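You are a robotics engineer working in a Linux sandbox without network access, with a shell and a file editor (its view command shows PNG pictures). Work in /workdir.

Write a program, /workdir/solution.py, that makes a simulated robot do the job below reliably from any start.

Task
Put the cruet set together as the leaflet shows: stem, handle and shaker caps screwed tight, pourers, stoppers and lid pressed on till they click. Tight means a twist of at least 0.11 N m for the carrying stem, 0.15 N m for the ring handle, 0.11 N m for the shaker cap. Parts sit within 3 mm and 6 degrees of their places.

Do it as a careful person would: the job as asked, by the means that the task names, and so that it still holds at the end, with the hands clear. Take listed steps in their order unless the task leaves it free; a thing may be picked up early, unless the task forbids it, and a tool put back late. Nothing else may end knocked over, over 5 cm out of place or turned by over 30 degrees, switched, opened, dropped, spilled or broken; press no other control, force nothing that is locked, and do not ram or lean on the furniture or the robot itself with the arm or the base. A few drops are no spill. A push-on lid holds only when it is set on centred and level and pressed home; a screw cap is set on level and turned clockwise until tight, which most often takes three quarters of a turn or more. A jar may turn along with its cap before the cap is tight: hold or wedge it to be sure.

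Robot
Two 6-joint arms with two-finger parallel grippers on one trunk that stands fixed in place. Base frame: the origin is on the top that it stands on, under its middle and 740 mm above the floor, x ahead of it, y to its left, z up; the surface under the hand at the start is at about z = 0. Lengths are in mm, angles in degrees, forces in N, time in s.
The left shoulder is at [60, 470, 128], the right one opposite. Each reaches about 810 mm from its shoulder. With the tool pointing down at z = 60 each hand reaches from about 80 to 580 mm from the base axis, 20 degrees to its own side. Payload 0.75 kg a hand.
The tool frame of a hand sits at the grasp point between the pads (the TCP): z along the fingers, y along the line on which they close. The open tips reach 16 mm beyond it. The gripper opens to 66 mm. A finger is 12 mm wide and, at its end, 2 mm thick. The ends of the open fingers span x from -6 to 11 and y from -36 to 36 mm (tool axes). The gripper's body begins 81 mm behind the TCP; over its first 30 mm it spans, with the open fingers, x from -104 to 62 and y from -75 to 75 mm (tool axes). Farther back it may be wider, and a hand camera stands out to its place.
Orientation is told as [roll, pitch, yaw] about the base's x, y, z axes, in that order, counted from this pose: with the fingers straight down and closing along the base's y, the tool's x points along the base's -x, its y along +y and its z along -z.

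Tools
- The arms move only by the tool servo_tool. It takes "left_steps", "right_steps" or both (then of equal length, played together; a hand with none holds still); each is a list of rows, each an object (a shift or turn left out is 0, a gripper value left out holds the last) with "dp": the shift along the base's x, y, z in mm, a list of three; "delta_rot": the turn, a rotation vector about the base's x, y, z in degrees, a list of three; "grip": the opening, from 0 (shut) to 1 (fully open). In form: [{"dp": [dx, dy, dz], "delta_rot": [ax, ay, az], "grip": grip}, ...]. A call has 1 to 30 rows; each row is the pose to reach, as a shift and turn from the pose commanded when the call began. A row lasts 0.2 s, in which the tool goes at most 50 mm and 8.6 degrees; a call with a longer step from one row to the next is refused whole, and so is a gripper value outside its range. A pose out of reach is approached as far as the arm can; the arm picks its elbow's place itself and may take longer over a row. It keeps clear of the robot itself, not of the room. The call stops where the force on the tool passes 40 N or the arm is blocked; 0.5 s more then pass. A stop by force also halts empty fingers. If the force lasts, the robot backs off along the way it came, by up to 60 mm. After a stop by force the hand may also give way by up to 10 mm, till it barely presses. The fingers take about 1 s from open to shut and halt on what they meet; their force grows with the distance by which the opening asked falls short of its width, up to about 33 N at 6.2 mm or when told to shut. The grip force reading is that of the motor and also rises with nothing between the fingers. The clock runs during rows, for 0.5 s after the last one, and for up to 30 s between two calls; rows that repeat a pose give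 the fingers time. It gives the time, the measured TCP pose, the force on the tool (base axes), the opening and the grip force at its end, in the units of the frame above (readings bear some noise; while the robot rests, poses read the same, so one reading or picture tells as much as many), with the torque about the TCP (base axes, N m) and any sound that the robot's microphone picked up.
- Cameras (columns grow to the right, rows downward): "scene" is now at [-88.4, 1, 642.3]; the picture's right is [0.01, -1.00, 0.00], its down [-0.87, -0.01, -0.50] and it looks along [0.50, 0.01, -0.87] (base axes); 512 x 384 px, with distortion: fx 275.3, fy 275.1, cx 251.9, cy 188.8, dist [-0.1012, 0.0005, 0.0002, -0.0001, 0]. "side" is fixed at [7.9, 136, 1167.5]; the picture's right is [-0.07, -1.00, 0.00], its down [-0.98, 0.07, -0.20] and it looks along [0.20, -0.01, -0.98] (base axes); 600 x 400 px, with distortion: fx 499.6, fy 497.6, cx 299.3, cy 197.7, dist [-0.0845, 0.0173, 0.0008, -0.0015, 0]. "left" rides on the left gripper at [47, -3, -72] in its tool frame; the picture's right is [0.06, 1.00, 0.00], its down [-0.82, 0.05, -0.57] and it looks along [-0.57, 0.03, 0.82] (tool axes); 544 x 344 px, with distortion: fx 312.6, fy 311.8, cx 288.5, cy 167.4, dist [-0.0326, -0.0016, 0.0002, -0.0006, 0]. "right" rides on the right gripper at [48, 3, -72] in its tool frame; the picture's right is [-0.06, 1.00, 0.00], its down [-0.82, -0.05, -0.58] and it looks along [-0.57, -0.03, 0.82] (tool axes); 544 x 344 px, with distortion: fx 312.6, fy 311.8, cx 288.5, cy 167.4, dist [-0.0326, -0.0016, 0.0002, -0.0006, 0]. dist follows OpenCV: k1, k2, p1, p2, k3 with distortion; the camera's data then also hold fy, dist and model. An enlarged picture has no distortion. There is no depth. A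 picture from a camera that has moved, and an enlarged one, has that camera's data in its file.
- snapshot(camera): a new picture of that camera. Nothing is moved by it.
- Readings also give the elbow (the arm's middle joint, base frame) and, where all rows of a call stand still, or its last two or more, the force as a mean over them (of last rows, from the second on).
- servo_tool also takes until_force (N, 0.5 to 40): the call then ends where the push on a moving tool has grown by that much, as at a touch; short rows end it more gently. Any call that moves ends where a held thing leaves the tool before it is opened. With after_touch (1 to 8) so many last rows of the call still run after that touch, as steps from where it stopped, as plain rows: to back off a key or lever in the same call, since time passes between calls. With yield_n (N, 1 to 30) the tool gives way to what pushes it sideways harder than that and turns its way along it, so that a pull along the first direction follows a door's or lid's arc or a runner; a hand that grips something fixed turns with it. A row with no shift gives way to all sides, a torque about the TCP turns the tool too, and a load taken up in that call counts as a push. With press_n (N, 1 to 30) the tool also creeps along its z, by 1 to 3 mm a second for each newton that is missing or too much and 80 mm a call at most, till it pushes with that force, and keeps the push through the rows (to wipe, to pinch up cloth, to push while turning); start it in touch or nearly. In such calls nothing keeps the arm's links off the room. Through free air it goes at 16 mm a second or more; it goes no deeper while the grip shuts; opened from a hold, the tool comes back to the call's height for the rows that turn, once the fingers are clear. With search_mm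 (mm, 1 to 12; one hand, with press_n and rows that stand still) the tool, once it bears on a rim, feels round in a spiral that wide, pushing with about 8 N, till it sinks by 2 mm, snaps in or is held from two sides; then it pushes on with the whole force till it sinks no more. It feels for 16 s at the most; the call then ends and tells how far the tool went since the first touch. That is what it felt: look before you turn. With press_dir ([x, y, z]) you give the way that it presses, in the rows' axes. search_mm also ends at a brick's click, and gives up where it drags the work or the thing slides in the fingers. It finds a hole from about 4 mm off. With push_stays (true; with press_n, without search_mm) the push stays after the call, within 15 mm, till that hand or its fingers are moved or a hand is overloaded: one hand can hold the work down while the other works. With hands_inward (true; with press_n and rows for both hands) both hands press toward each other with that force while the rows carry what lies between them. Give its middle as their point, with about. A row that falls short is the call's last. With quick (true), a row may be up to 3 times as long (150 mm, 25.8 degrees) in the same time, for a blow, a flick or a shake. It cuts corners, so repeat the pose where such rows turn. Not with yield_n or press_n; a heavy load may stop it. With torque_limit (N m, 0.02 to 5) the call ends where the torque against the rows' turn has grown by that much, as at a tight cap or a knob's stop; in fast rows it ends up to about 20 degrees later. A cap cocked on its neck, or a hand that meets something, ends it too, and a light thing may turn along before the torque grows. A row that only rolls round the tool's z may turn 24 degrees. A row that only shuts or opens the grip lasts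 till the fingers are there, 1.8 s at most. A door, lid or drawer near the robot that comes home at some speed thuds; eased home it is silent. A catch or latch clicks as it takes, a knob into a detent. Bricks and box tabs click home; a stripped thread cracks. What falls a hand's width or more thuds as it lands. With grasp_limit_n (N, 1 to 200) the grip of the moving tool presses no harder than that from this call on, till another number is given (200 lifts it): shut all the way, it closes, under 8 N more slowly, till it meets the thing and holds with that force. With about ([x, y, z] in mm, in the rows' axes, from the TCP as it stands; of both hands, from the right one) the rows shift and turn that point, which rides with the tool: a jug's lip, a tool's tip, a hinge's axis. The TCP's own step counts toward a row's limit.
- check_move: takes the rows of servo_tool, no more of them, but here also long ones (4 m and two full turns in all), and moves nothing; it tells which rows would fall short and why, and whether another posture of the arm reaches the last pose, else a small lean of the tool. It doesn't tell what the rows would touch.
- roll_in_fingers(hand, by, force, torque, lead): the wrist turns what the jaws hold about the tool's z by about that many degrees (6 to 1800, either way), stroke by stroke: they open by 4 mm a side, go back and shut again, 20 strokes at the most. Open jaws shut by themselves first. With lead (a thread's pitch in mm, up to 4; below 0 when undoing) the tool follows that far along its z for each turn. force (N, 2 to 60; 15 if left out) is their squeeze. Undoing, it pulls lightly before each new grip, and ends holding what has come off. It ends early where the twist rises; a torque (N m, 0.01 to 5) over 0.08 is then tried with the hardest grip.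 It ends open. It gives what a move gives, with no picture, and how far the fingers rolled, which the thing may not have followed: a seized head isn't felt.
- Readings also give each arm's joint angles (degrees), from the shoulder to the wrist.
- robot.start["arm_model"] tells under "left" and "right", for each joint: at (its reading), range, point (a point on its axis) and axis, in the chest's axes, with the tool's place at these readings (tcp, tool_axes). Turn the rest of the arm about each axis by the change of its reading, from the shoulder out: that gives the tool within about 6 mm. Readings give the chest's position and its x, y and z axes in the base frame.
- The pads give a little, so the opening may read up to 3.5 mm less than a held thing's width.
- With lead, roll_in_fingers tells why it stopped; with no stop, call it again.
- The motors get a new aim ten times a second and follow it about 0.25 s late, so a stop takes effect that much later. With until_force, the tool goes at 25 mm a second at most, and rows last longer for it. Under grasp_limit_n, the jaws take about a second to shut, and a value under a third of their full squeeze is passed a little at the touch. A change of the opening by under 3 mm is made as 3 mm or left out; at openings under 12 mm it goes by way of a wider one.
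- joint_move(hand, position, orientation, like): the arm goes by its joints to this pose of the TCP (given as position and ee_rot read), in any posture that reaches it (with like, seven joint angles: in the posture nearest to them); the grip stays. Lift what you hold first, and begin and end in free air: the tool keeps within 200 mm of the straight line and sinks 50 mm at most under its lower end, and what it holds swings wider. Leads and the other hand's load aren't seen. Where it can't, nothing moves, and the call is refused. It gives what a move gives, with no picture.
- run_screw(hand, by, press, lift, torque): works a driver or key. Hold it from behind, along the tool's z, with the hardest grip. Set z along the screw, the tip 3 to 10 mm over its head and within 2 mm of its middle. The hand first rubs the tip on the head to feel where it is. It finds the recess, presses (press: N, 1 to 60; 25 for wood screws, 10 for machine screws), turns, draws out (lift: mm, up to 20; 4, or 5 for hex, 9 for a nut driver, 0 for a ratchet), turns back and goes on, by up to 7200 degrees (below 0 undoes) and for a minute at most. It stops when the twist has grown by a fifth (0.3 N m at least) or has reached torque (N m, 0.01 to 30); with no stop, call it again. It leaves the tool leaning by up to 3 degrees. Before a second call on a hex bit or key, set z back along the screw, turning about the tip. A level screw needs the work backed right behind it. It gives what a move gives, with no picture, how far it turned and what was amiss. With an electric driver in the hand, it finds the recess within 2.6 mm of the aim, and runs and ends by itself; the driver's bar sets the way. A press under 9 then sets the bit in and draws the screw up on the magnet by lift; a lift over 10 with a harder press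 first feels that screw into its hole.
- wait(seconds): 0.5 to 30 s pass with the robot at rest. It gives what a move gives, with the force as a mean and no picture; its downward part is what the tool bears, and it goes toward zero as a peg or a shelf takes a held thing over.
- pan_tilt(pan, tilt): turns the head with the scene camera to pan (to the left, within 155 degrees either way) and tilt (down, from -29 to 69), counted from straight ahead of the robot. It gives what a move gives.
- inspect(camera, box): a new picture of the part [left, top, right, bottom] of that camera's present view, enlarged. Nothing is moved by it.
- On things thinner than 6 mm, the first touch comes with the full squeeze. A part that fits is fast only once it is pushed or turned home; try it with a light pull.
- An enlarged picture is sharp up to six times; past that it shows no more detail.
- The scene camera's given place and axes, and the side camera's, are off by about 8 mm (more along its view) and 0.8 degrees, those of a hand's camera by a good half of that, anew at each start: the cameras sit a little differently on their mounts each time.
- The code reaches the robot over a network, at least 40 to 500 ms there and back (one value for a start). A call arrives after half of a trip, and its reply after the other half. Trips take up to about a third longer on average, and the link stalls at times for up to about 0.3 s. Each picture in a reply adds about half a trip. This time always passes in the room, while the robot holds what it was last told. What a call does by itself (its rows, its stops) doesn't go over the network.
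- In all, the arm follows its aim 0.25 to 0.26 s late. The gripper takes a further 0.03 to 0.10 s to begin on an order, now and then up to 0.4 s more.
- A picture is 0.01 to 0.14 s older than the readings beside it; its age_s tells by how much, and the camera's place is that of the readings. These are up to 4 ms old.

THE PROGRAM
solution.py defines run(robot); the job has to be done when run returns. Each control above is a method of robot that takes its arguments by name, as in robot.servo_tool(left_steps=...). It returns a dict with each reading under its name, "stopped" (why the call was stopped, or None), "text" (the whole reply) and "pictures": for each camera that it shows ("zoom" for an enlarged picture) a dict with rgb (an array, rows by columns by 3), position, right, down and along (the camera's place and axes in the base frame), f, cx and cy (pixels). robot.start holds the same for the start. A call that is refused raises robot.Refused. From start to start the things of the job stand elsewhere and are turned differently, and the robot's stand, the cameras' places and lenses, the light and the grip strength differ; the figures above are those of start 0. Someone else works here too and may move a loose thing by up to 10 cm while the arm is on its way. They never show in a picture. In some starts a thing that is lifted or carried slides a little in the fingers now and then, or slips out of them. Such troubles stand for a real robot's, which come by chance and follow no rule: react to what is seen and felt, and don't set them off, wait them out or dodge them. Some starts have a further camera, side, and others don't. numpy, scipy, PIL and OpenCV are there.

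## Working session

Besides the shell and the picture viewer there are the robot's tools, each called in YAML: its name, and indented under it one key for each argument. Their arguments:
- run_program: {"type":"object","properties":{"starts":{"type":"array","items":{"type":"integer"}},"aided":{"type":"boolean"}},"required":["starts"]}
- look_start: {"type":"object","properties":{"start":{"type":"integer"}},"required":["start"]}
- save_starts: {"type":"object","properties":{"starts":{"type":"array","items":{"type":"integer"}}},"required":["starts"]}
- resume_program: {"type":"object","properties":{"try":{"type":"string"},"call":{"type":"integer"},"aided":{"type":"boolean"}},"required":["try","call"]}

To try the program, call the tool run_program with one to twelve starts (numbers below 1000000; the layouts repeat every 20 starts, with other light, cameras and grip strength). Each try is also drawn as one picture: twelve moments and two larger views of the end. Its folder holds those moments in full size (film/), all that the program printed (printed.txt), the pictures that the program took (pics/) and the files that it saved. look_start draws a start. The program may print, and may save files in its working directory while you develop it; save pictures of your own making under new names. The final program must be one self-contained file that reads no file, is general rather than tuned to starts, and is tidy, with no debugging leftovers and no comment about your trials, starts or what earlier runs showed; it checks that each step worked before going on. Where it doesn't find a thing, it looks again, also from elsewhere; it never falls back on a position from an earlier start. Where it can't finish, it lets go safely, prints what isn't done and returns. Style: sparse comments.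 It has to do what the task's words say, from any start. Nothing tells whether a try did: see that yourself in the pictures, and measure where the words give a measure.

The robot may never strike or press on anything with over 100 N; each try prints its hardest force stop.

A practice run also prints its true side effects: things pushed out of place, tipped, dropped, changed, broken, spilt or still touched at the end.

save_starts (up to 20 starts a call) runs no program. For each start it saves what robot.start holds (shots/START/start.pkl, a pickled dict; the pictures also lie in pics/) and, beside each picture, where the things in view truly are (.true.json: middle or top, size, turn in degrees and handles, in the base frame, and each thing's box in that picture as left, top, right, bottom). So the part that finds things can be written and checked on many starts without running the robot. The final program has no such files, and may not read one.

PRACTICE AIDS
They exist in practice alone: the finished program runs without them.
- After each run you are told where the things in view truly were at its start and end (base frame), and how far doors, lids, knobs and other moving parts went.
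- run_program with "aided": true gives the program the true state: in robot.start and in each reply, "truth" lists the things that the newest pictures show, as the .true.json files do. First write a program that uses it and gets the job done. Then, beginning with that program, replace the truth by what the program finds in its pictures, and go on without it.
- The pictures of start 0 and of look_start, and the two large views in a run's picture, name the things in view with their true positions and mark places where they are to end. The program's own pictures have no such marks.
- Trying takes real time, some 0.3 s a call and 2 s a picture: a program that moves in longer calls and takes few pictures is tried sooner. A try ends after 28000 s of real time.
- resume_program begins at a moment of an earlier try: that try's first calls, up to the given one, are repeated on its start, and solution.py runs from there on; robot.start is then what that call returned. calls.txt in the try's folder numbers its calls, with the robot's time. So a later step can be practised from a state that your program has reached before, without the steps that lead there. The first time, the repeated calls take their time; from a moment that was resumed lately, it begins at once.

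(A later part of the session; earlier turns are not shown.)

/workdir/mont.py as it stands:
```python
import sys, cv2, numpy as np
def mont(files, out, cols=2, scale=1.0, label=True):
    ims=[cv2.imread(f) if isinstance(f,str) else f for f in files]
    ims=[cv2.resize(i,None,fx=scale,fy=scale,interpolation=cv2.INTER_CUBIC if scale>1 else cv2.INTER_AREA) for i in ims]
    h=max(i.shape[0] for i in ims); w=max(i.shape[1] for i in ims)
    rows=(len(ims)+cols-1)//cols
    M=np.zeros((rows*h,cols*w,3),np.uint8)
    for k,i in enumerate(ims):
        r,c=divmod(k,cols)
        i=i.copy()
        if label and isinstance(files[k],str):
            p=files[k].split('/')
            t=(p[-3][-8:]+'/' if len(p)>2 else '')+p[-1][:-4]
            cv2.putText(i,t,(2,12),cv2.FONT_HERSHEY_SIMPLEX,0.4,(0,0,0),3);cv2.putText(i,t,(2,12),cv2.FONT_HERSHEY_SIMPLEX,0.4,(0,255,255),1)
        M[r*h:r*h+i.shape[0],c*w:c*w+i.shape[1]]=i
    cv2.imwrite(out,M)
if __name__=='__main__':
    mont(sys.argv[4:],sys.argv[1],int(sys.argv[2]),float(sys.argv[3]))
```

run_program:
  starts: [0]
  aided: true

```text
start 0: the program ran to its end; ended at 29 s after 33 calls; force stops 0; side effects: none; picture: runs/003_start0/film.png
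truly, at the start (base frame, mm): cruet block middle [259.0, -60.0, 23.0], turned 4.0 degrees; oil cruet middle [357.0, 249.0, 57.0], turned -87.0 degrees; vinegar cruet middle [376.0, -329.0, 50.0], turned -82.0 degrees; salt shaker middle [197.0, 257.0, 35.0], turned -87.0 degrees; pepper shaker middle [220.0, -367.0, 35.0], turned -82.0 degrees; toothpick pot middle [203.0, 135.0, 39.0], turned -87.0 degrees; carrying stem middle [377.0, 145.0, 69.0], turned -87.0 degrees; ring handle middle [377.0, -228.0, 34.0], turned -82.0 degrees; oil pourer middle [277.0, 260.0, 24.0], turned -87.0 degrees; oil stopper middle [280.0, 200.0, 15.0], turned -87.0 degrees; vinegar pourer middle [277.0, -315.0, 17.0], turned -122.0 degrees; vinegar stopper middle [320.0, -310.0, 12.0], turned 105.0 degrees; shaker cap middle [200.0, 197.0, 11.0], turned -87.0 degrees; shaker cap middle [212.0, -308.0, 11.0], turned -82.0 degrees; toothpick lid middle [203.0, -247.0, 14.0], turned -82.0 degrees; parts tray middle [285.0, 201.0, 9.0], turned -87.0 degrees
truly, at the end (base frame, mm): cruet block middle [259.0, -60.0, 23.0], turned 4.0 degrees; oil cruet middle [357.0, 249.0, 57.0], turned -87.0 degrees; vinegar cruet middle [376.0, -329.0, 50.0], turned -82.0 degrees; salt shaker middle [197.0, 257.0, 35.0], turned -87.0 degrees; pepper shaker middle [220.0, -367.0, 35.0], turned -82.0 degrees; toothpick pot middle [203.0, 135.0, 39.0], turned -87.0 degrees; carrying stem middle [377.0, 145.0, 69.0], turned -87.0 degrees; ring handle middle [377.0, -228.0, 34.0], turned -82.0 degrees; oil pourer middle [277.0, 260.0, 24.0], turned -87.0 degrees; oil stopper middle [280.0, 200.0, 15.0], turned -87.0 degrees; vinegar pourer middle [277.0, -315.0, 17.0], turned -122.0 degrees;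 vinegar stopper middle [320.0, -310.0, 12.0], turned 105.0 degrees; shaker cap middle [200.0, 197.0, 11.0], turned -87.0 degrees; shaker cap middle [212.0, -308.0, 11.0], turned -82.0 degrees; toothpick lid middle [203.0, -247.0, 14.0], turned -82.0 degrees; parts tray middle [285.0, 201.0, 9.0], turned -87.0 degrees
6.4, 2.7] t 12.1 real 0.8 None []
left cmd [250. 206. 200.] err [ 0.3 -2.9 -3.2] [ 0.7 -0.2 -0.1] F [4.1, -7.4, 3.0] t 12.8 real 0.5 None []
left cmd [250. 204. 200.] err [ 0.3 -0.8 -3.2] [ 0.7 -0.2 -0.1] F [0.7, -1.4, -0.2] t 13.6 real 0.5 None []
left cmd [250. 202. 200.] err [ 0.3  1.3 -3.1] [ 0.7 -0.1 -0.1] F [-1.0, 0.1, -2.0] t 14.4 real 0.5 None []
left cmd [250. 200. 200.] err [ 0.2  3.3 -3. ] [ 0.7 -0.1  0.1] F [-1.5, 4.3, -3.2] t 15.2 real 0.5 None []
left cmd [250. 200. 202.] err [-0.3  3.7 -3.9] [ 0.8 -0.1  0.1] F [-1.7, 3.7, -3.6] t 16.0 real 0.5 None []
left cmd [250. 200. 204.] err [-0.1  3.3 -4.3] [ 0.8 -0.1  0.1] F [-2.8, 4.0, -3.6] t 16.8 real 0.5 None []
left cmd [250. 200. 206.] err [ 0.2  2.9 -3.3] [ 0.7 -0.1  0.1] F [-2.3, 4.2, -4.0] t 17.6 real 0.7 None []
left cmd [250. 200. 208.] err [ 0.1  3.3 -4. ] [0.8 0.  0.1] F [-0.2, 3.7, -4.3] t 18.4 real 0.5 None []
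left cmd [250. 200. 206.] err [ 0.2  3.1 -1.7] [ 0.8 -0.1  0.1] F [-1.4, 2.3, -2.4] t 19.2 real 0.5 None []
left cmd [250. 200. 204.] err [0.7 1.8 0.3] [ 0.5 -0.3  0.1] F [0.7, 1.6, -0.1] t 20.0 real 0.5 None []
left cmd [250. 200. 202.] err [1.7 0.6 2. ] [ 0.1 -0.5  0.1] F [2.2, -2.2, 3.3] t 20.8 real 0.5 None []
left cmd [250. 200. 200.] err [1.4 0.7 1.4] [ 0.1 -0.5  0.1] F [2.1, -1.9, 2.9] t 21.6 real 0.5 None []
right cmd [250 -60 150] err [ 0.2 -5.1 -0.1] [-1.3 -0.4  0.2] F [-3.7, -9.4, -2.8] t 25.4 real 2.3 None []
snap real 0.7 ['stopped', 'text', 'taken', 'truth', 'pictures'] taken
snap real 0.7 ['stopped', 'text', 'taken', 'truth', 'pictures'] taken
t: 27.2
left_position: [250.9, 200.9, 200.3]
left_ee_rot: [0.2, -0.4, 0.1]
left_contact_force: [2.4, -1.0, 2.2]
left_mean force: [1.5, -1.46, 2.54]
left_torque: [0.11, 0.0, -0.04]
left_width: 66.0
left_grip_force: 0.1
left_joint angles: [54.9, -5.3, 0.0, 101.5, -0.5, 83.8, 55.0]
left_elbow: [77.8, 443.9, 431.9]
right_position: [250.4, -64.8, 149.8]
right_ee_rot: [-1.3, -0.4, 0.1]
right_contact_force: [-2.9, -10.1, -3.2]
right_mean force: [-3.44, -8.89, -1.95]
right_torque: [0.1, 0.01, 0.05]
right_width: 66.0
right_grip_force: 0.2
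right_joint angles: [65.2, 19.1, 0.0, 79.1, -0.9, 82.9, 65.2]
right_elbow: [125.0, -330.0, 391.9]
chest position: [-0.1, -0.0, 128.1]
chest axes: [[1.0, 0.0, 0.0], [0.0, 1.0, 0.0], [0.0, 0.0, 1.0]]
head pan, tilt: [0.8, 60.2]
right cmd [250 -60 150] err [ 1.3 -5.2 -0.3] [-1.7 -0.7  0.1] F [-3.5, -8.3, -1.7] t 28.8 real 0.9 None []
snap real 0.5 ['stopped', 'text', 'taken', 'truth', 'pictures'] taken
```

```bash
cd /workdir; cut -c1-260 runs/003_start0/printed.txt; ls runs/003_start0/pics
```

```text
left cmd [250 200 200] err [2.4 1.3 1.9] [ 0.  -0.6  0. ] F [0.2, -0.7, 3.8] t 1.6 real 1.0 None []
t: 1.6
left_position: [252.4, 201.3, 201.9]
left_ee_rot: [0.0, -0.6, 0.0]
left_contact_force: [0.2, -0.7, 3.8]
left_torque: [0.03, 0.12, -0.08]
left_width: 66.0
left_grip_force: 0.0
left_joint angles: [54.6, -5.4, 0.0, 101.3, -0.5, 83.8, 54.7]
left_elbow: [78.0, 445.0, 432.0]
right_position: [401.2, -592.9, 212.4]
right_ee_rot: [0.4, 1.6, -0.3]
right_contact_force: [-0.8, 0.1, -0.1]
right_torque: [0.01, -0.13, 0.04]
right_width: 66.0
right_grip_force: 0.1
right_joint angles: [-19.7, 1.8, 0.0, 90.9, -0.2, 89.0, -19.5]
right_elbow: [125.0, -493.1, 426.1]
left joints allow a turn about the tool's z of: [230.0, -120.0]
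chest position: [-0.1, -0.0, 128.1]
chest axes: [[1.0, 0.0, 0.0], [0.0, 1.0, 0.0], [0.0, 0.0, 1.0]]
head pan, tilt: [0.8, 60.2]
dict_keys(['stopped', 'text', 't', 'left_position', 'left_ee_rot', 'left_contact_force', 'left_torque', 'left_width', 'left_grip_force', 'left_joint angles', 'left_elbow', 'right_position', 'right_ee_rot', 'right_contact_force', 'right_torque', 'right_width', 
snap real 0.7 ['stopped', 'text', 'taken', 'truth', 'pictures'] taken
left cmd [251. 200. 200.] err [1.7 1.2 1.5] [ 0.1 -0.6  0.1] F [1.1, 1.0, 2.6] t 2.5 real 0.5 None []
left cmd [252. 200. 200.] err [1.1 1.4 1. ] [ 0.1 -0.6  0.1] F [-0.2, 1.3, 3.0] t 3.3 real 0.5 None []
left cmd [253. 200. 200.] err [-0.2  1.3 -0.6] [ 0.4 -0.4  0.1] F [-3.1, 3.6, -1.7] t 4.1 real 0.5 None []
left cmd [254. 200. 200.] err [-1.2  1.3 -0.6] [ 0.4 -0.4  0. ] F [-2.5, 2.6, -1.3] t 4.9 real 0.5 None []
left cmd [255. 200. 200.] err [-2.1  1.3 -0.6] [ 0.4 -0.4  0. ] F [-3.7, 2.4, -0.4] t 5.7 real 0.5 None []
left cmd [256. 200. 200.] err [-2.9  1.2 -1.2] [ 0.5 -0.3  0. ] F [-3.6, 4.4, -1.9] t 6.5 real 0.7 None []
left cmd [255. 200. 200.] err [-1.4  1.4 -1.6] [ 0.5 -0.3 -0.1] F [-1.7, 2.5, -0.7] t 7.3 real 0.5 None []
left cmd [254. 200. 200.] err [-0.3  1.3 -1.6] [ 0.5 -0.3 -0.1] F [-0.5, 1.3, -0.9] t 8.1 real 0.5 None []
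left cmd [253. 200. 200.] err [ 0.7  1.3 -1.6] [ 0.5 -0.3 -0.1] F [0.7, -0.1, 0.9] t 8.9 real 0.5 None []
left cmd [252. 200. 200.] err [ 1.9  0.9 -1.6] [ 0.4 -0.4  0. ] F [2.7, -2.4, 1.4] t 9.7 real 0.5 None []
left cmd [250. 200. 200.] err [ 2.5 -0.1 -1.6] [ 0.4 -0.4  0.2] F [4.0, -4.0, 2.1] t 10.5 real 0.5 None []
left cmd [250. 202. 200.] err [ 1.6 -1.2 -3. ] [ 0.6 -0.2  0.2] F [5.0, -5.7, 2.2] t 11.2 real 0.5 None []
left cmd [250. 204. 200.] err [ 0.6 -1.8 -3.1] [ 0.7 -0.2  0.2] F [4.3, -6.4, 2.7] t 12.1 real 0.8 None []
left cmd [250. 206. 200.] err [ 0.3 -2.9 -3.2] [ 0.7 -0.2 -0.1] F [4.1, -7.4, 3.0] t 12.8 real 0.5 None []
left cmd [250. 204. 200.] err [ 0.3 -0.8 -3.2] [ 0.7 -0.2 -0.1] F [0.7, -1.4, -0.2] t 13.6 real 0.5 None []
left cmd [250. 202. 200.] err [ 0.3  1.3 -3.1] [ 0.7 -0.1 -0.1] F [-1.0, 0.1, -2.0] t 14.4 real 0.5 None []
left cmd [250. 200. 200.] err [ 0.2  3.3 -3. ] [ 0.7 -0.1  0.1] F [-1.5, 4.3, -3.2] t 15.2 real 0.5 None []
left cmd [250. 200. 202.] err [-0.3  3.7 -3.9] [ 0.8 -0.1  0.1] F [-1.7, 3.7, -3.6] t 16.0 real 0.5 None []
left cmd [250. 200. 204.] err [-0.1  3.3 -4.3] [ 0.8 -0.1  0.1] F [-2.8, 4.0, -3.6] t 16.8 real 0.5 None []
left cmd [250. 200. 206.] err [ 0.2  2.9 -3.3] [ 0.7 -0.1  0.1] F [-2.3, 4.2, -4.0] t 17.6 real 0.7 None []
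left cmd [250. 200. 208.] err [ 0.1  3.3 -4. ] [0.8 0.  0.1] F [-0.2, 3.7, -4.3] t 18.4 real 0.5 None []
left cmd [250. 200. 206.] err [ 0.2  3.1 -1.7] [ 0.8 -0.1  0.1] F [-1.4, 2.3, -2.4] t 19.2 real 0.5 None []
left cmd [250. 200. 204.] err [0.7 1.8 0.3] [ 0.5 -0.3  0.1] F [0.7, 1.6, -0.1] t 20.0 real 0.5 None []
left cmd [250. 200. 202.] err [1.7 0.6 2. ] [ 0.1 -0.5  0.1] F [2.2, -2.2, 3.3] t 20.8 real 0.5 None []
left cmd [250. 200. 200.] err [1.4 0.7 1.4] [ 0.1 -0.5  0.1] F [2.1, -1.9, 2.9] t 21.6 real 0.5 None []
right cmd [250 -60 150] err [ 0.2 -5.1 -0.1] [-1.3 -0.4  0.2] F [-3.7, -9.4, -2.8] t 25.4 real 2.3 None []
snap real 0.7 ['stopped', 'text', 'taken', 'truth', 'pictures'] taken
snap real 0.7 ['stopped', 'text', 'taken', 'truth', 'pictures'] taken
t: 27.2
left_position: [250.9, 200.9, 200.3]
left_ee_rot: [0.2, -0.4, 0.1]
left_contact_force: [2.4, -1.0, 2.2]
left_mean force: [1.5, -1.46, 2.54]
left_torque: [0.11, 0.0, -0.04]
left_width: 66.0
left_grip_force: 0.1
left_joint angles: [54.9, -5.3, 0.0, 101.5, -0.5, 83.8, 55.0]
left_elbow: [77.8, 443.9, 431.9]
right_position: [250.4, -64.8, 149.8]
right_ee_rot: [-1.3, -0.4, 0.1]
right_contact_force: [-2.9, -10.1, -3.2]
right_mean force: [-3.44, -8.89, -1.95]
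right_torque: [0.1, 0.01, 0.05]
right_width: 66.0
right_grip_force: 0.2
right_joint angles: [65.2, 19.1, 0.0, 79.1, -0.9, 82.9, 65.2]
right_elbow: [125.0, -330.0, 391.9]
chest position: [-0.1, -0.0, 128.1]
chest axes: [[1.0, 0.0, 0.0], [0.0, 1.0, 0.0], [0.0, 0.0, 1.0]]
head pan, tilt: [0.8, 60.2]
right cmd [250 -60 150] err [ 1.3 -5.2 -0.3] [-1.7 -0.7  0.1] F [-3.5, -8.3, -1.7] t 28.8 real 0.9 None []
snap real 0.5 ['stopped', 'text', 'taken', 'truth', 'pictures'] taken
000_left.json
000_left.png
000_right.json
000_right.png
000_scene.json
000_scene.png
000_side.json
000_side.png
002_left.json
002_left.png
033_right.json
033_right.png
034_scene.json
034_scene.png
037_right.json
037_right.png
```

```bash
cd /workdir; P=runs/003_start0/pics; python3 mont.py tmp/a.png 2 1.3 $P/002_left.png $P/033_right.png $P/034_scene.png $P/037_right.png; cat $P/033_right.json
```

```text
{"position": [202.1, -60.9, 221.6], "right": [0.0565, 0.9982, -0.0236], "down": [0.8134, -0.0323, 0.5809], "along": [0.579, -0.052, -0.8136], "f": 312.6, "cx": 288.5, "cy": 167.4, "fy": 311.8, "dist": [-0.0326, -0.0016, 0.0002, -0.0006, 0], "model": "radial", "age_s": 0.04}
```

View /workdir/tmp/a.png

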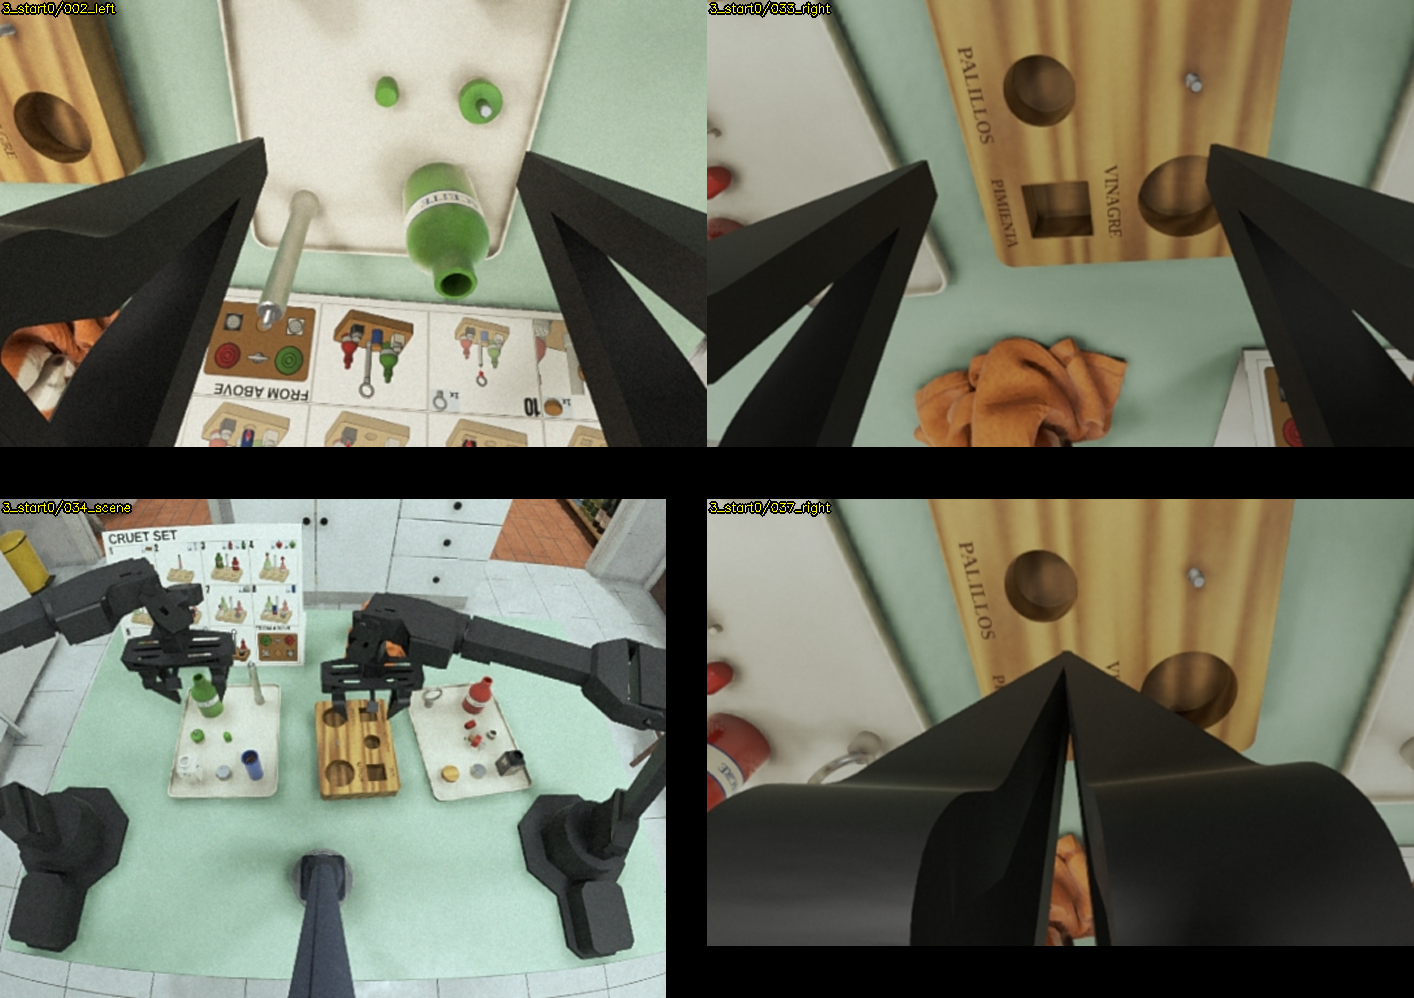

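```bash
mkdir -p /workdir/src /workdir/exp; cd /workdir; cat > src/kin.py <<'EOF'
import time

import cv2
import numpy as np
from scipy import ndimage, optimize
from scipy.spatial.transform import Rotation

X, Y, Z = np.eye(3)
DOWN = np.diag([-1.0, 1.0, -1.0])
SIDE = {'left': 1.0, 'right': -1.0}
UPPER, FORE, WRIST, ELBOW_SET = 305.94, 300.0, 199.7, 11.31
LIMITS = np.array([[-175, 175], [-104, 70], [2, 178], [-175, 175], [-105, 126], [-175, 175.0]])


def unit(v):
    return np.asarray(v, float) / np.linalg.norm(v)


def turn(vec):
    """Rotation matrix of a rotation vector in degrees."""
    return cv2.Rodrigues(np.radians(np.asarray(vec, float)))[0]


def turn_of(R):
    return Rotation.from_matrix(R[:3, :3]).as_rotvec(degrees=True)


def frame(p=(0, 0, 0), R=np.eye(3)):
    T = np.eye(4)
    T[:3, :3], T[:3, 3] = R, p
    return T


def inv(T):
    return frame(-T[:3, :3].T @ T[:3, 3], T[:3, :3].T)


def apply(T, pts):
    return np.asarray(pts, float) @ T[:3, :3].T + T[:3, 3]


def wrap(a, period=360.0):
    return (a + period / 2) % period - period / 2


def angle(a, b):
    return float(np.degrees(np.arctan2(np.linalg.norm(np.cross(a, b)), np.dot(a, b))))


def shifted(T, d):
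    return frame(T[:3, 3] + d, T[:3, :3])


def shoulder(hand):
    return np.array([60.0, 470.0 * SIDE[hand], 128.0])


def links(hand, q):
    """Elbow, wrist and tool frame for the six joint angles."""
    s = SIDE[hand]
    R = turn(-s * q[0] * Z)
    elbow = shoulder(hand) + R @ turn((q[1] + ELBOW_SET) * Y) @ (UPPER * Z)
    R = R @ turn((q[1] + q[2] - 90) * Y)
    wrist = elbow + FORE * R[:, 0]
    R = R @ turn(-s * q[3] * X) @ turn(q[4] * Y) @ turn(-s * q[5] * X)
    return elbow, wrist, frame(wrist + WRIST * R[:, 0], np.column_stack([-R[:, 2], R[:, 1], R[:, 0]]))


def fk(hand, q):
    return links(hand, q)[2]


def ik(hand, T, near):
    """Joint angles for a tool frame, with the wrist posture nearest to the given one; None if too far."""
    s = SIDE[hand]
    w = T[:3, 3] - WRIST * T[:3, 2] - shoulder(hand)
    r, d = np.hypot(w[0], w[1]), np.linalg.norm(w)
    if not 60 < d < UPPER + FORE - 1:
        return None
    q0 = -s * np.degrees(np.arctan2(w[1], w[0]))
    lean = np.degrees(np.arctan2(r, w[2]) - np.arccos((UPPER ** 2 + d * d - FORE ** 2) / (2 * UPPER * d)))
    bend = 180 - np.degrees(np.arccos((UPPER ** 2 + FORE ** 2 - d * d) / (2 * UPPER * FORE)))
    q1 = lean - ELBOW_SET
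    q2 = lean + bend - q1
    M = (turn(-s * q0 * Z) @ turn((q1 + q2 - 90) * Y)).T @ np.column_stack([T[:3, 2], T[:3, 1], -T[:3, 0]])
    q4 = np.degrees(np.arccos(np.clip(M[0, 0], -1, 1)))
    q3 = -s * np.degrees(np.arctan2(M[1, 0], -M[2, 0]))
    q5 = -s * np.degrees(np.arctan2(M[0, 1], M[0, 2]))
    both = [np.array([q0, q1, q2, q3, q4, q5]), np.array([q0, q1, q2, wrap(q3 + 180), -q4, wrap(q5 + 180)])]
    return min(both, key=lambda q: abs(q[3] - near[3]))


def jacobian(hand, q):
    """Tool shift (mm) and turn (degrees) per degree of each joint."""
    T = fk(hand, q)
    cols = []
    for dq in np.eye(6) * 0.01:
        U = fk(hand, q + dq)
        cols.append(np.r_[U[:3, 3] - T[:3, 3], turn_of(U[:3, :3] @ T[:3, :3].T)] * 100)
    return np.array(cols).T


def read_pose(reply, hand):
    R = Rotation.from_euler('xyz', reply[hand + '_ee_rot'], degrees=True).as_matrix()
    return frame(reply[hand + '_position'], R @ DOWN)


def read_joints(reply, hand):
    return np.delete(np.array(reply[hand + '_joint angles'], float), 2)
EOF
python3 - <<'EOF'
import sys; sys.path.insert(0,'src')
from kin import *
import pickle
np.set_printoptions(precision=2,suppress=True,linewidth=200)
for s in (0,3,5):
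    d=pickle.load(open(f'shots/{s}/start.pkl','rb'))
    for h in SIDE:
        q=np.delete(d['arm_model'][h]['at'],2); T=read_pose(d,h); U=fk(h,q)
        print(h,U[:3,3]-T[:3,3],turn_of(U[:3,:3]@T[:3,:3].T),ik(h,T,q)-q, U[:3,3]-[0,0,128]-d['arm_model'][h]['tcp'])
EOF
cat > exp/e1.py <<'EOF'
import os, pickle
def run(robot):
    print(os.getcwd(), os.cpu_count(), time.time())
    h='right'
    cmd=read_pose(robot.start,h); q=read_joints(robot.start,h)
    log=[]
    def to(T,n=None,hold=0):
        nonlocal cmd
        dp=T[:3,3]-cmd[:3,3]; dr=turn_of(T[:3,:3]@cmd[:3,:3].T)
        n=n or int(max(np.linalg.norm(dp)/35,np.linalg.norm(dr)/7))+1
        rows=[{'dp':list(dp*(i+1)/n),'delta_rot':list(dr*(i+1)/n)} for i in range(n)]
        rows+=[rows[-1]]*hold
        r=robot.servo_tool(**{h+'_steps':rows})
        cmd=T
        log.append((T,{k:v for k,v in r.items() if k.startswith(h) or k=='t'}))
        return r
    to(frame([260,-150,200],DOWN))
    r=robot.check_move(right_steps=[{'dp':[0,0,0]},{'dp':[900,0,0]}]); print(r)
    q0=ik(h,cmd,q)
    amp=np.array([1,1,1,1.5,1.5,1.5])
    seq=list(np.arange(0.15,1.55,0.15))+list(np.arange(1.35,-1.55,-0.15))+list(np.arange(-1.35,0.7,0.15))
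    for a in seq: to(fk(h,q0+amp*a))
    for i in range(4): to(cmd,hold=8)
    t=time.time()
    r=robot.joint_move(hand=h,position=[260,-150,200],orientation=[0,0,0]); print(r['text'],time.time()-t)
    pickle.dump(log,open('log.pkl','wb'))
    print(time.time())
EOF
cat src/kin.py exp/e1.py > solution.py
```

```text
left [ 0.47 -0.41  0.05] [ 0.01  0.08 -0.08] [-0.01 -0.16  0.17 -0.02 -0.08  0.06] [ 0.37 -0.21  0.05]
right [ 0.25 -0.41 -0.02] [0.05 0.02 0.05] [ 0.07 -0.1   0.11 -0.03 -0.06  0.12] [ 0.35 -0.11 -0.02]
left [ 0.23 -0.    0.15] [-0.02  0.07 -0.05] [ 0.02 -0.09  0.11 -0.02 -0.09  0.06] [ 0.33 -0.    0.15]
right [ 0.04  0.27 -0.26] [0.02 0.07 0.04] [ 0.02 -0.25  0.43 -0.08 -0.19  0.03] [ 0.04  0.27 -0.26]
left [ 0.38 -0.04  0.13] [-0.02  0.07 -0.03] [ 0.03 -0.12  0.16 -0.03 -0.1   0.05] [ 0.38 -0.14  0.13]
right [ 0.4  -0.03 -0.21] [0.02 0.04 0.07] [ 0.01 -0.1   0.08 -0.01 -0.01  0.08] [ 0.4  -0.03  0.09]
```

run_program:
  starts: [0,1]

```text
start 0: the program ran to its end; ended at 49 s after 51 calls; force stops 0; side effects: none; picture: runs/004_start0/film.png
truly, at the start (base frame, mm): cruet block middle [259.0, -60.0, 23.0], turned 4.0 degrees; oil cruet middle [357.0, 249.0, 57.0], turned -87.0 degrees; vinegar cruet middle [376.0, -329.0, 50.0], turned -82.0 degrees; salt shaker middle [197.0, 257.0, 35.0], turned -87.0 degrees; pepper shaker middle [220.0, -367.0, 35.0], turned -82.0 degrees; toothpick pot middle [203.0, 135.0, 39.0], turned -87.0 degrees; carrying stem middle [377.0, 145.0, 69.0], turned -87.0 degrees; ring handle middle [377.0, -228.0, 34.0], turned -82.0 degrees; oil pourer middle [277.0, 260.0, 24.0], turned -87.0 degrees; oil stopper middle [280.0, 200.0, 15.0], turned -87.0 degrees; vinegar pourer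 middle [277.0, -315.0, 17.0], turned -122.0 degrees; vinegar stopper middle [320.0, -310.0, 12.0], turned 105.0 degrees; shaker cap middle [200.0, 197.0, 11.0], turned -87.0 degrees; shaker cap middle [212.0, -308.0, 11.0], turned -82.0 degrees; toothpick lid middle [203.0, -247.0, 14.0], turned -82.0 degrees; parts tray middle [285.0, 201.0, 9.0], turned -87.0 degrees
truly, at the end (base frame, mm): cruet block middle [259.0, -60.0, 23.0], turned 4.0 degrees; oil cruet middle [357.0, 249.0, 57.0], turned -87.0 degrees; vinegar cruet middle [376.0, -329.0, 50.0], turned -82.0 degrees; salt shaker middle [197.0, 257.0, 35.0], turned -87.0 degrees; pepper shaker middle [220.0, -367.0, 35.0], turned -82.0 degrees; toothpick pot middle [203.0, 135.0, 39.0], turned -87.0 degrees; carrying stem middle [377.0, 145.0, 69.0], turned -87.0 degrees; ring handle middle [377.0, -228.0, 34.0], turned -82.0 degrees; oil pourer middle [277.0, 260.0, 24.0], turned -87.0 degrees; oil stopper middle [280.0, 200.0, 15.0], turned -87.0 degrees; vinegar pourer middle [277.0, -315.0, 17.0], turned -122.0 degrees; vinegar stopper middle [320.0, -310.0, 12.0], turned 105.0 degrees; shaker cap middle [200.0, 197.0, 11.0], turned -87.0 degrees; shaker cap middle [212.0, -308.0, 11.0], turned -82.0 degrees; toothpick lid middle [203.0, -247.0, 14.0], turned -82.0 degrees; parts tray middle [296.0, -296.0, 9.0], turned -82.0 degrees
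/workdir/runs/004_start0 2 1798505324.9708176
{'stopped': None, 'text': 'right hand would fall short: row 2 (row 2: the arm is stretched; short by 661.0 mm and 0.0 degrees; no clear posture reaches the last pose from here)', 'right hand would fall short': 'row 2 (row 2: the arm is stretched; short by 661.0 mm and 0.0 degrees; no clear posture reaches the last pose from here)', 'pictures': {}}
t: 49.0
left_position: [318.8, 331.9, 275.3]
left_ee_rot: [0.4, 0.6, 0.1]
left_contact_force: [-0.1, -0.8, 0.3]
left_torque: [-0.02, 0.02, -0.01]
left_width: 66.0
left_grip_force: 0.1
left_joint angles: [28.2, -11.4, 0.0, 93.5, -0.1, 98.7, 28.2]
left_elbow: [59.0, 471.0, 433.9]
right_position: [257.8, -150.5, 195.1]
right_ee_rot: [-1.0, 0.4, -0.2]
right_contact_force: [-1.6, 0.1, 0.6]
right_torque: [-0.08, 0.0, -0.05]
right_width: 66.0
right_grip_force: 0.0
right_joint angles: [58.3, 4.1, 0.0, 91.2, -0.1, 85.7, 58.5]
right_elbow: [103.0, -401.0, 422.9]
chest position: [-0.1, -0.0, 128.1]
chest axes: [[1.0, 0.0, 0.0], [0.0, 1.0, 0.0], [0.0, 0.0, 1.0]]
head pan, tilt: [0.8, 60.2] 0.5431640148162842
1798505358.944377

start 1: the program ran to its end; ended at 64 s after 51 calls; force stops 0; side effects: none; picture: runs/004_start1/film.png
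truly, at the start (base frame, mm): cruet block middle [278.0, -37.0, 23.0], turned -88.0 degrees; oil cruet middle [355.0, 245.0, 57.0], turned -90.0 degrees; vinegar cruet middle [373.0, -315.0, 50.0], turned -88.0 degrees; salt shaker middle [195.0, 260.0, 35.0], turned -90.0 degrees; pepper shaker middle [214.0, -336.0, 35.0], turned -88.0 degrees; toothpick pot middle [195.0, 138.0, 39.0], turned -90.0 degrees; carrying stem middle [370.0, 140.0, 69.0], turned -90.0 degrees; ring handle middle [384.0, -214.0, 34.0], turned -88.0 degrees; oil pourer middle [275.0, 260.0, 24.0], turned -90.0 degrees; oil stopper middle [311.0, 171.0, 12.0], turned -174.0 degrees; vinegar pourer middle [262.0, -280.0, 17.0], turned -13.0 degrees; vinegar stopper middle [314.0, -293.0, 12.0], turned -124.0 degrees; shaker cap middle [195.0, 200.0, 11.0], turned -90.0 degrees; shaker cap middle [211.0, -276.0, 11.0], turned -88.0 degrees; toothpick lid middle [209.0, -214.0, 14.0], turned -88.0 degrees; parts tray middle [296.0, -273.0, 9.0], turned -88.0 degrees
truly, at the end (base frame, mm): cruet block middle [278.0, -37.0, 23.0], turned -88.0 degrees; oil cruet middle [355.0, 245.0, 57.0], turned -90.0 degrees; vinegar cruet middle [373.0, -315.0, 50.0], turned -88.0 degrees; salt shaker middle [195.0, 260.0, 35.0], turned -90.0 degrees; pepper shaker middle [214.0, -336.0, 35.0], turned -88.0 degrees; toothpick pot middle [195.0, 138.0, 39.0], turned -90.0 degrees; carrying stem middle [370.0, 140.0, 69.0], turned -90.0 degrees; ring handle middle [384.0, -214.0, 34.0], turned -88.0 degrees; oil pourer middle [275.0, 260.0, 24.0], turned -90.0 degrees; oil stopper middle [311.0, 171.0, 12.0], turned -174.0 degrees; vinegar pourer middle [262.0, -280.0, 17.0], turned -13.0 degrees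; vinegar stopper middle [314.0, -293.0, 12.0], turned -124.0 degrees; shaker cap middle [195.0, 200.0, 11.0], turned -90.0 degrees; shaker cap middle [211.0, -276.0, 11.0], turned -88.0 degrees; toothpick lid middle [209.0, -214.0, 14.0], turned -88.0 degrees; parts tray middle [296.0, -273.0, 9.0], turned -88.0 degrees
/workdir/runs/004_start1 2 1798505325.027922
{'stopped': None, 'text': 'right hand would fall short: row 2 (row 2: the arm is stretched; short by 663.0 mm and 0.0 degrees; no clear posture reaches the last pose from here)', 'right hand would fall short': 'row 2 (row 2: the arm is stretched; short by 663.0 mm and 0.0 degrees; no clear posture reaches the last pose from here)', 'pictures': {}}
t: 63.4
left_position: [314.2, 381.8, 299.0]
left_ee_rot: [0.5, 0.9, -0.1]
left_contact_force: [1.0, -0.9, 0.0]
left_torque: [-0.01, 0.02, -0.01]
left_width: 65.9
left_grip_force: 0.0
left_joint angles: [19.2, -15.0, 0.0, 92.4, -0.1, 103.7, 19.0]
left_elbow: [41.0, 477.0, 432.8]
right_position: [258.1, -150.0, 194.7]
right_ee_rot: [-1.0, 0.5, -0.2]
right_contact_force: [-1.1, -0.1, 1.6]
right_torque: [-0.15, -0.01, -0.11]
right_width: 65.9
right_grip_force: 0.0
right_joint angles: [58.3, 4.2, 0.0, 91.2, -0.1, 85.7, 58.5]
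right_elbow: [102.9, -401.0, 423.1]
chest position: [0.0, 0.2, 128.0]
chest axes: [[1.0, 0.0, 0.0], [0.0, 1.0, 0.0], [0.0, 0.0, 1.0]]
head pan, tilt: [-12.3, 63.2] 0.8957054615020752
1798505367.0515552
```

```bash
cd /workdir; python3 -c "import matplotlib; print(matplotlib.__version__)"; python3 - <<'EOF'
import sys; sys.path.insert(0,'src')
from kin import *
import pickle
np.set_printoptions(precision=2,suppress=True,linewidth=200)
L=[pickle.load(open(f'runs/004_start{s}/log.pkl','rb')) for s in (0,1)]
h='right'
q0=ik(h,L[0][0][0],np.zeros(6))
for (T,r),(T1,r1) in zip(*L):
    qc=ik(h,T,q0); q=ik(h,read_pose(r,h),q0); q1=ik(h,read_pose(r1,h),q0)
    f=lambda v:' '.join('%5.2f'%x for x in v)
    print('%5.2f'%(qc-q0)[0],'|',f(q-qc),'|',f(q1-qc))
print(jacobian(h,q0))
EOF
```

```text
 0.00 |  0.28 -0.18  0.40 -0.86  0.77  0.15 |  0.11 -0.20  0.50 -0.60  0.27 -0.04
 0.15 |  0.22  0.09 -0.01 -1.07  0.76  0.11 |  0.18 -0.06  0.24 -1.03  0.21  0.07
 0.30 |  0.19  0.16 -0.36 -1.30  0.75  0.40 |  0.14 -0.07  0.08 -1.11  0.41  0.33
 0.45 |  0.17  0.20 -0.50 -1.37  0.64  0.09 |  0.15 -0.05 -0.17 -1.18  0.44  0.15
 0.60 |  0.31  0.13 -0.65 -1.40  0.80  0.13 | -0.00 -0.07 -0.26 -0.89  0.35 -0.12
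 0.75 |  0.44 -0.03 -0.59 -1.39  0.62  0.56 |  0.09  0.04 -0.39 -1.16  0.50 -0.11
 0.90 |  0.30 -0.01 -0.54 -1.15  0.65  0.40 |  0.14 -0.09 -0.44 -1.23  0.34  0.35
 1.05 |  0.34 -0.01 -0.72 -1.35  0.66  0.25 |  0.00 -0.03 -0.64 -0.95  0.49  0.08
 1.20 |  0.19  0.02 -0.83 -1.20  0.77  0.07 | -0.02 -0.13 -0.70 -1.23  0.42 -0.02
 1.35 |  0.04  0.02 -0.74 -1.11  0.79 -0.20 | -0.06 -0.13 -0.70 -1.03  0.38 -0.19
 1.50 |  0.23  0.04 -0.73 -1.37  0.63  0.39 |  0.02 -0.16 -0.55 -0.95  0.24 -0.14
 1.35 |  0.40  0.21 -0.56 -1.25  0.99  0.65 |  0.21  0.06 -0.43 -0.91  0.54  0.04
 1.20 |  0.52  0.31 -0.32 -1.10  1.04  0.45 |  0.35  0.17 -0.26 -0.78  0.73  0.27
 1.05 |  0.54  0.48 -0.20 -1.03  0.74  0.58 |  0.50  0.33 -0.14 -0.89  0.56  0.53
 0.90 |  0.39  0.58 -0.01 -0.78  0.89  0.50 |  0.56  0.56 -0.04 -0.89  0.74  0.69
 0.75 |  0.53  0.78  0.01 -0.95  1.08  0.76 |  0.62  0.72 -0.02 -0.95  0.58  0.87
 0.60 |  0.60  0.90  0.04 -0.84  1.04  0.93 |  0.70  0.79  0.16 -0.86  0.66  1.05
 0.45 |  0.55  1.05 -0.11 -0.91  1.19  0.50 |  0.71  0.98  0.16 -0.77  0.60  0.75
 0.30 |  0.72  1.18 -0.02 -1.28  1.14  0.81 |  0.53  0.99  0.19 -0.53  0.63  0.66
 0.15 |  0.74  1.29 -0.10 -1.12  1.13  0.92 |  0.60  1.05  0.22 -0.81  0.54  0.77
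 0.00 |  0.84  1.17  0.06 -1.15  0.88  1.14 |  0.53  1.14  0.11 -0.56  0.64  0.87
-0.15 |  0.64  1.07  0.05 -0.95  0.91  0.51 |  0.69  1.06  0.19 -0.84  0.61  0.66
-0.30 |  0.76  1.09 -0.07 -1.24  1.22  0.75 |  0.59  1.12  0.25 -0.86  0.64  0.66
-0.45 |  0.52  1.04 -0.01 -0.98  0.92  0.59 |  0.68  0.94  0.45 -0.79  0.45  0.84
-0.60 |  0.57  1.15 -0.02 -0.79  1.21  0.82 |  0.63  1.09  0.26 -0.94  0.66  0.90
-0.75 |  0.70  1.04  0.07 -0.97  0.89  0.65 |  0.63  0.96  0.08 -0.91  0.30  0.77
-0.90 |  0.62  1.18 -0.17 -0.89  1.17  0.64 |  0.52  0.89  0.20 -0.74  0.49  0.83
-1.05 |  0.71  1.25 -0.16 -1.17  1.30  0.85 |  0.61  0.84  0.32 -0.85  0.35  0.72
-1.20 |  0.64  1.16 -0.22 -0.87  1.29  0.92 |  0.44  0.96  0.26 -0.66  0.53  0.52
-1.35 |  0.66  1.17 -0.22 -1.12  1.09  0.55 |  0.61  0.98  0.21 -0.86  0.44  0.78
-1.50 |  0.77  1.00 -0.07 -0.92  1.13  0.71 |  0.68  1.02  0.28 -0.94  0.41  0.94
-1.35 |  0.59  0.75 -0.20 -1.20  0.71  0.45 |  0.50  0.67  0.16 -1.11  0.28  0.67
-1.20 |  0.42  0.56 -0.33 -1.34  0.72  0.60 |  0.37  0.58 -0.06 -0.95  0.21  0.53
-1.05 |  0.26  0.44 -0.48 -1.09  0.65  0.33 |  0.25  0.37 -0.20 -0.92  0.19  0.32
-0.90 |  0.09  0.29 -0.58 -1.14  0.84  0.09 |  0.08  0.24 -0.30 -1.03  0.45  0.07
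-0.75 | -0.00  0.10 -0.65 -1.20  0.69 -0.10 |  0.16  0.12 -0.52 -1.23  0.40 -0.03
-0.60 |  0.33 -0.00 -0.73 -1.42  0.89  0.57 |  0.04 -0.06 -0.35 -0.97  0.24  0.15
-0.45 |  0.25  0.26 -0.74 -1.21  1.10  0.40 |  0.18 -0.21 -0.43 -1.17  0.44  0.22
-0.30 |  0.18  0.15 -0.88 -1.21  0.86  0.24 |  0.05  0.07 -0.50 -0.93  0.49 -0.01
-0.15 |  0.35 -0.03 -0.78 -1.35  0.82  0.33 |  0.23  0.05 -0.37 -1.13  0.36  0.51
 0.00 |  0.26  0.04 -0.86 -1.22  0.89  0.15 |  0.07 -0.04 -0.34 -1.15  0.14  0.16
 0.15 |  0.20  0.14 -0.79 -1.13  1.22  0.38 |  0.04 -0.03 -0.49 -0.99  0.46  0.03
 0.30 |  0.11 -0.01 -0.82 -1.18  0.98  0.21 |  0.09  0.11 -0.58 -1.13  0.53 -0.11
 0.45 |  0.19 -0.11 -0.69 -1.25  0.75  0.20 |  0.02 -0.05 -0.52 -0.87  0.29  0.11
 0.60 |  0.17 -0.16 -0.48 -1.30  0.75  0.09 |  0.05 -0.05 -0.67 -1.09  0.48  0.05
 0.60 |  0.19 -0.17 -0.41 -1.21  0.74  0.10 |  0.16 -0.06 -0.48 -1.14  0.39  0.07
 0.60 |  0.22 -0.06 -0.47 -1.18  0.83  0.12 |  0.15 -0.06 -0.39 -1.06  0.36  0.05
 0.60 |  0.22 -0.08 -0.40 -1.18  0.78  0.12 |  0.20 -0.06 -0.32 -1.11  0.37  0.10
 0.60 |  0.27 -0.05 -0.37 -1.23  0.81  0.17 |  0.25 -0.02 -0.31 -1.16  0.41  0.16
[[-5.59  0.67 -2.07 -2.95 -1.85  0.  ]
 [ 3.49  1.07 -3.31  1.84 -2.96  0.  ]
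 [ 0.   -6.59 -5.22  0.    0.    0.  ]
 [ 0.   -0.85 -0.85  0.53 -0.85 -0.  ]
 [-0.    0.53  0.53  0.85  0.53 -0.  ]
 [ 1.    0.    0.   -0.08  0.   -1.  ]]Traceback (most recent call last):
  File "<string>", line 1, in <module>
    import matplotlib; print(matplotlib.__version__)
    ^^^^^^^^^^^^^^^^^
ModuleNotFoundError: No module named 'matplotlib'
```

```bash
cd /workdir; python3 - <<'EOF'
import sys; sys.path.insert(0,'src')
from kin import *
import pickle
np.set_printoptions(precision=2,suppress=True,linewidth=200)
L=[pickle.load(open(f'runs/004_start{s}/log.pkl','rb')) for s in (0,1)]
h='right'
q0=ik(h,L[0][0][0],np.zeros(6))
for (T,r) in L[0][:36]:
    qc=ik(h,T,q0); q=read_joints(r,h); P=read_pose(r,h); U=fk(h,q)
    f=lambda v:' '.join('%5.2f'%x for x in v)
    print('%5.2f'%(qc-q0)[0],'|',f(q-qc),'|',f(P[:3,3]-T[:3,3]),'|',f(turn_of(P@inv(T))),'|',f(P[:3,3]-U[:3,3]),f(turn_of(P@inv(U))))
EOF
```

```text
 0.00 |  0.31 -0.12  0.33 -0.80  0.80  0.01 | -1.40 -4.40 -0.90 | -1.30 -0.20  0.20 |  0.15 -0.42 -0.06 -0.03 -0.05 -0.16
 0.15 |  0.26  0.23 -0.22 -1.12  0.87  0.08 |  0.63 -3.33 -0.44 | -1.27 -0.47  0.20 | -0.29 -0.55 -0.18  0.06  0.03 -0.07
 0.30 |  0.21  0.18 -0.37 -1.25  0.75  0.36 |  2.26 -2.54  0.90 | -1.14 -0.83 -0.10 |  0.18 -0.19  0.07 -0.02 -0.05 -0.06
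 0.45 |  0.16  0.23 -0.62 -1.37  0.72  0.13 |  3.09 -1.94  1.33 | -1.01 -0.99  0.21 | -0.24 -0.16 -0.46 -0.01  0.01  0.06
 0.60 |  0.31  0.18 -0.77 -1.30  0.80  0.01 |  2.43 -1.52  2.54 | -0.97 -1.05  0.32 |  0.00 -0.63 -0.33 -0.12 -0.05 -0.11
 0.75 |  0.46  0.03 -0.72 -1.33  0.67  0.58 |  1.77 -0.88  3.22 | -0.73 -1.20  0.02 |  0.06 -0.52 -0.33 -0.05 -0.04  0.01
 0.90 |  0.31  0.08 -0.67 -1.15  0.75  0.36 |  1.71 -1.13  2.89 | -0.68 -0.95  0.04 | -0.12 -0.25 -0.08  0.05 -0.04 -0.04
 1.05 |  0.36  0.13 -0.82 -1.37  0.72  0.23 |  2.45 -0.77  3.74 | -0.63 -1.20  0.25 | -0.17 -0.30  0.37  0.10 -0.03 -0.03
 1.20 |  0.21  0.08 -0.87 -1.20  0.80  0.01 |  2.90 -0.89  4.07 | -0.58 -1.05  0.27 |  0.01 -0.16  0.13  0.03 -0.03 -0.08
 1.35 |  0.06  0.13 -0.92 -1.13  0.87 -0.22 |  3.24 -1.60  3.58 | -0.62 -0.89  0.40 | -0.26 -0.53 -0.29  0.00  0.01 -0.03
 1.50 |  0.21  0.08 -0.77 -1.35  0.65  0.36 |  3.29 -0.99  3.38 | -0.66 -1.23  0.03 | -0.13 -0.12  0.02 -0.00 -0.03 -0.01
 1.35 |  0.36  0.23 -0.62 -1.13  0.97  0.58 |  1.04 -1.70  1.58 | -1.22 -0.78 -0.06 | -0.06 -0.32 -0.21 -0.12 -0.08 -0.00
 1.20 |  0.51  0.38 -0.47 -1.10  1.00  0.41 | -0.60 -1.99 -0.23 | -1.47 -0.44  0.23 | -0.51 -0.67 -0.34 -0.11  0.07 -0.03
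 1.05 |  0.56  0.53 -0.32 -0.98  0.82  0.53 | -0.55 -1.17 -1.96 | -1.42 -0.39  0.10 |  0.13 -0.37 -0.32 -0.02 -0.06 -0.06
 0.90 |  0.41  0.68 -0.17 -0.75  0.95  0.46 | -1.09 -2.23 -3.51 | -1.67  0.06 -0.01 | -0.11 -0.60 -0.19 -0.02 -0.03 -0.06
 0.75 |  0.56  0.83 -0.12 -0.93  1.07  0.68 | -1.63 -2.48 -4.88 | -2.12  0.11 -0.11 | -0.09 -0.64 -0.35 -0.09  0.02 -0.10
 0.60 |  0.61  0.98 -0.07 -0.80  1.10  0.91 | -2.27 -1.92 -5.86 | -2.16  0.27 -0.23 | -0.01 -0.38 -0.09 -0.01 -0.05 -0.03
 0.45 |  0.56  1.13 -0.22 -0.88  1.22  0.43 | -1.71 -1.94 -6.07 | -2.30  0.32  0.15 | -0.12 -0.43 -0.05 -0.02 -0.03 -0.07
 0.30 |  0.71  1.28 -0.07 -1.25  1.15  0.66 | -1.54 -2.04 -7.40 | -2.64  0.08  0.04 | -0.15 -0.25  0.39  0.03 -0.06 -0.14
 0.15 |  0.76  1.33 -0.12 -1.03  1.17  0.78 | -1.87 -1.23 -7.84 | -2.57  0.24 -0.08 |  0.37 -0.21  0.08 -0.00 -0.11 -0.14
 0.00 |  0.81  1.28 -0.07 -1.10  0.90  1.01 | -2.30 -0.80 -7.90 | -2.40  0.10 -0.20 | -0.37 -0.47  0.02 -0.04 -0.04 -0.09
-0.15 |  0.56  1.23 -0.02 -0.88  0.92  0.43 | -1.83 -1.26 -7.28 | -2.23  0.26  0.20 | -0.45 -0.22  0.62  0.04 -0.11  0.01
-0.30 |  0.71  1.18 -0.07 -1.15  1.15  0.66 | -1.95 -1.80 -6.78 | -2.55  0.13  0.08 | -0.23 -0.29  0.54 -0.04 -0.08 -0.04
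-0.45 |  0.56  1.13 -0.12 -1.03  1.07  0.58 | -0.96 -1.52 -6.80 | -2.16  0.21 -0.02 |  0.07 -0.09 -0.01  0.13 -0.03 -0.04
-0.60 |  0.61  1.18 -0.07 -0.80  1.20  0.81 | -2.28 -1.63 -7.53 | -2.38  0.58 -0.21 | -0.01 -0.36 -0.09 -0.03  0.03 -0.04
-0.75 |  0.66  1.13 -0.12 -0.98  0.92  0.53 | -2.09 -0.92 -7.28 | -2.18  0.26  0.09 | -0.64 -0.48 -0.42 -0.06  0.04 -0.08
-0.90 |  0.61  1.28 -0.27 -0.85  1.25  0.66 | -1.79 -0.89 -7.06 | -2.29  0.44 -0.01 | -0.08 -0.24  0.09  0.03 -0.07  0.03
-1.05 |  0.76  1.43 -0.32 -1.13  1.37  0.88 | -1.70 -1.35 -7.55 | -2.59  0.32 -0.12 |  0.05 -0.76  0.35  0.05 -0.09 -0.01
-1.20 |  0.71  1.28 -0.37 -0.90  1.40  1.01 | -2.09 -0.89 -6.75 | -2.29  0.51 -0.29 |  0.08 -0.50 -0.05  0.07 -0.01  0.02
-1.35 |  0.66  1.23 -0.32 -1.08  1.12  0.53 | -1.08 -0.62 -6.78 | -2.28  0.19  0.11 | -0.08 -0.35 -0.17 -0.04 -0.03 -0.01
-1.50 |  0.81  1.08 -0.17 -0.85  1.15  0.66 | -2.77 -0.63 -6.52 | -2.17  0.38  0.04 |  0.18 -0.67 -0.03 -0.05 -0.05 -0.09
-1.35 |  0.56  0.83 -0.32 -1.07  0.72  0.43 | -0.08 -0.52 -3.98 | -1.68 -0.31  0.15 | -0.07 -0.55 -0.15 -0.10 -0.09  0.01
-1.20 |  0.41  0.68 -0.47 -1.30  0.80  0.51 |  1.31 -1.29 -1.95 | -1.48 -0.59 -0.16 | -0.21 -0.37  0.01  0.03 -0.06 -0.08
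-1.05 |  0.26  0.53 -0.62 -1.02  0.77  0.28 |  1.80 -0.95 -0.35 | -1.08 -0.57 -0.05 |  0.02 -0.32 -0.16  0.02 -0.08 -0.04
-0.90 |  0.11  0.38 -0.67 -1.15  0.85  0.06 |  2.61 -2.09  1.14 | -1.08 -0.65  0.03 | -0.23 -0.41  0.04  0.00  0.01 -0.04
-0.75 |  0.06  0.23 -0.82 -1.17  0.72 -0.17 |  3.61 -2.12  2.82 | -0.77 -0.93  0.13 |  0.00 -0.87 -0.11 -0.03 -0.01 -0.13
```

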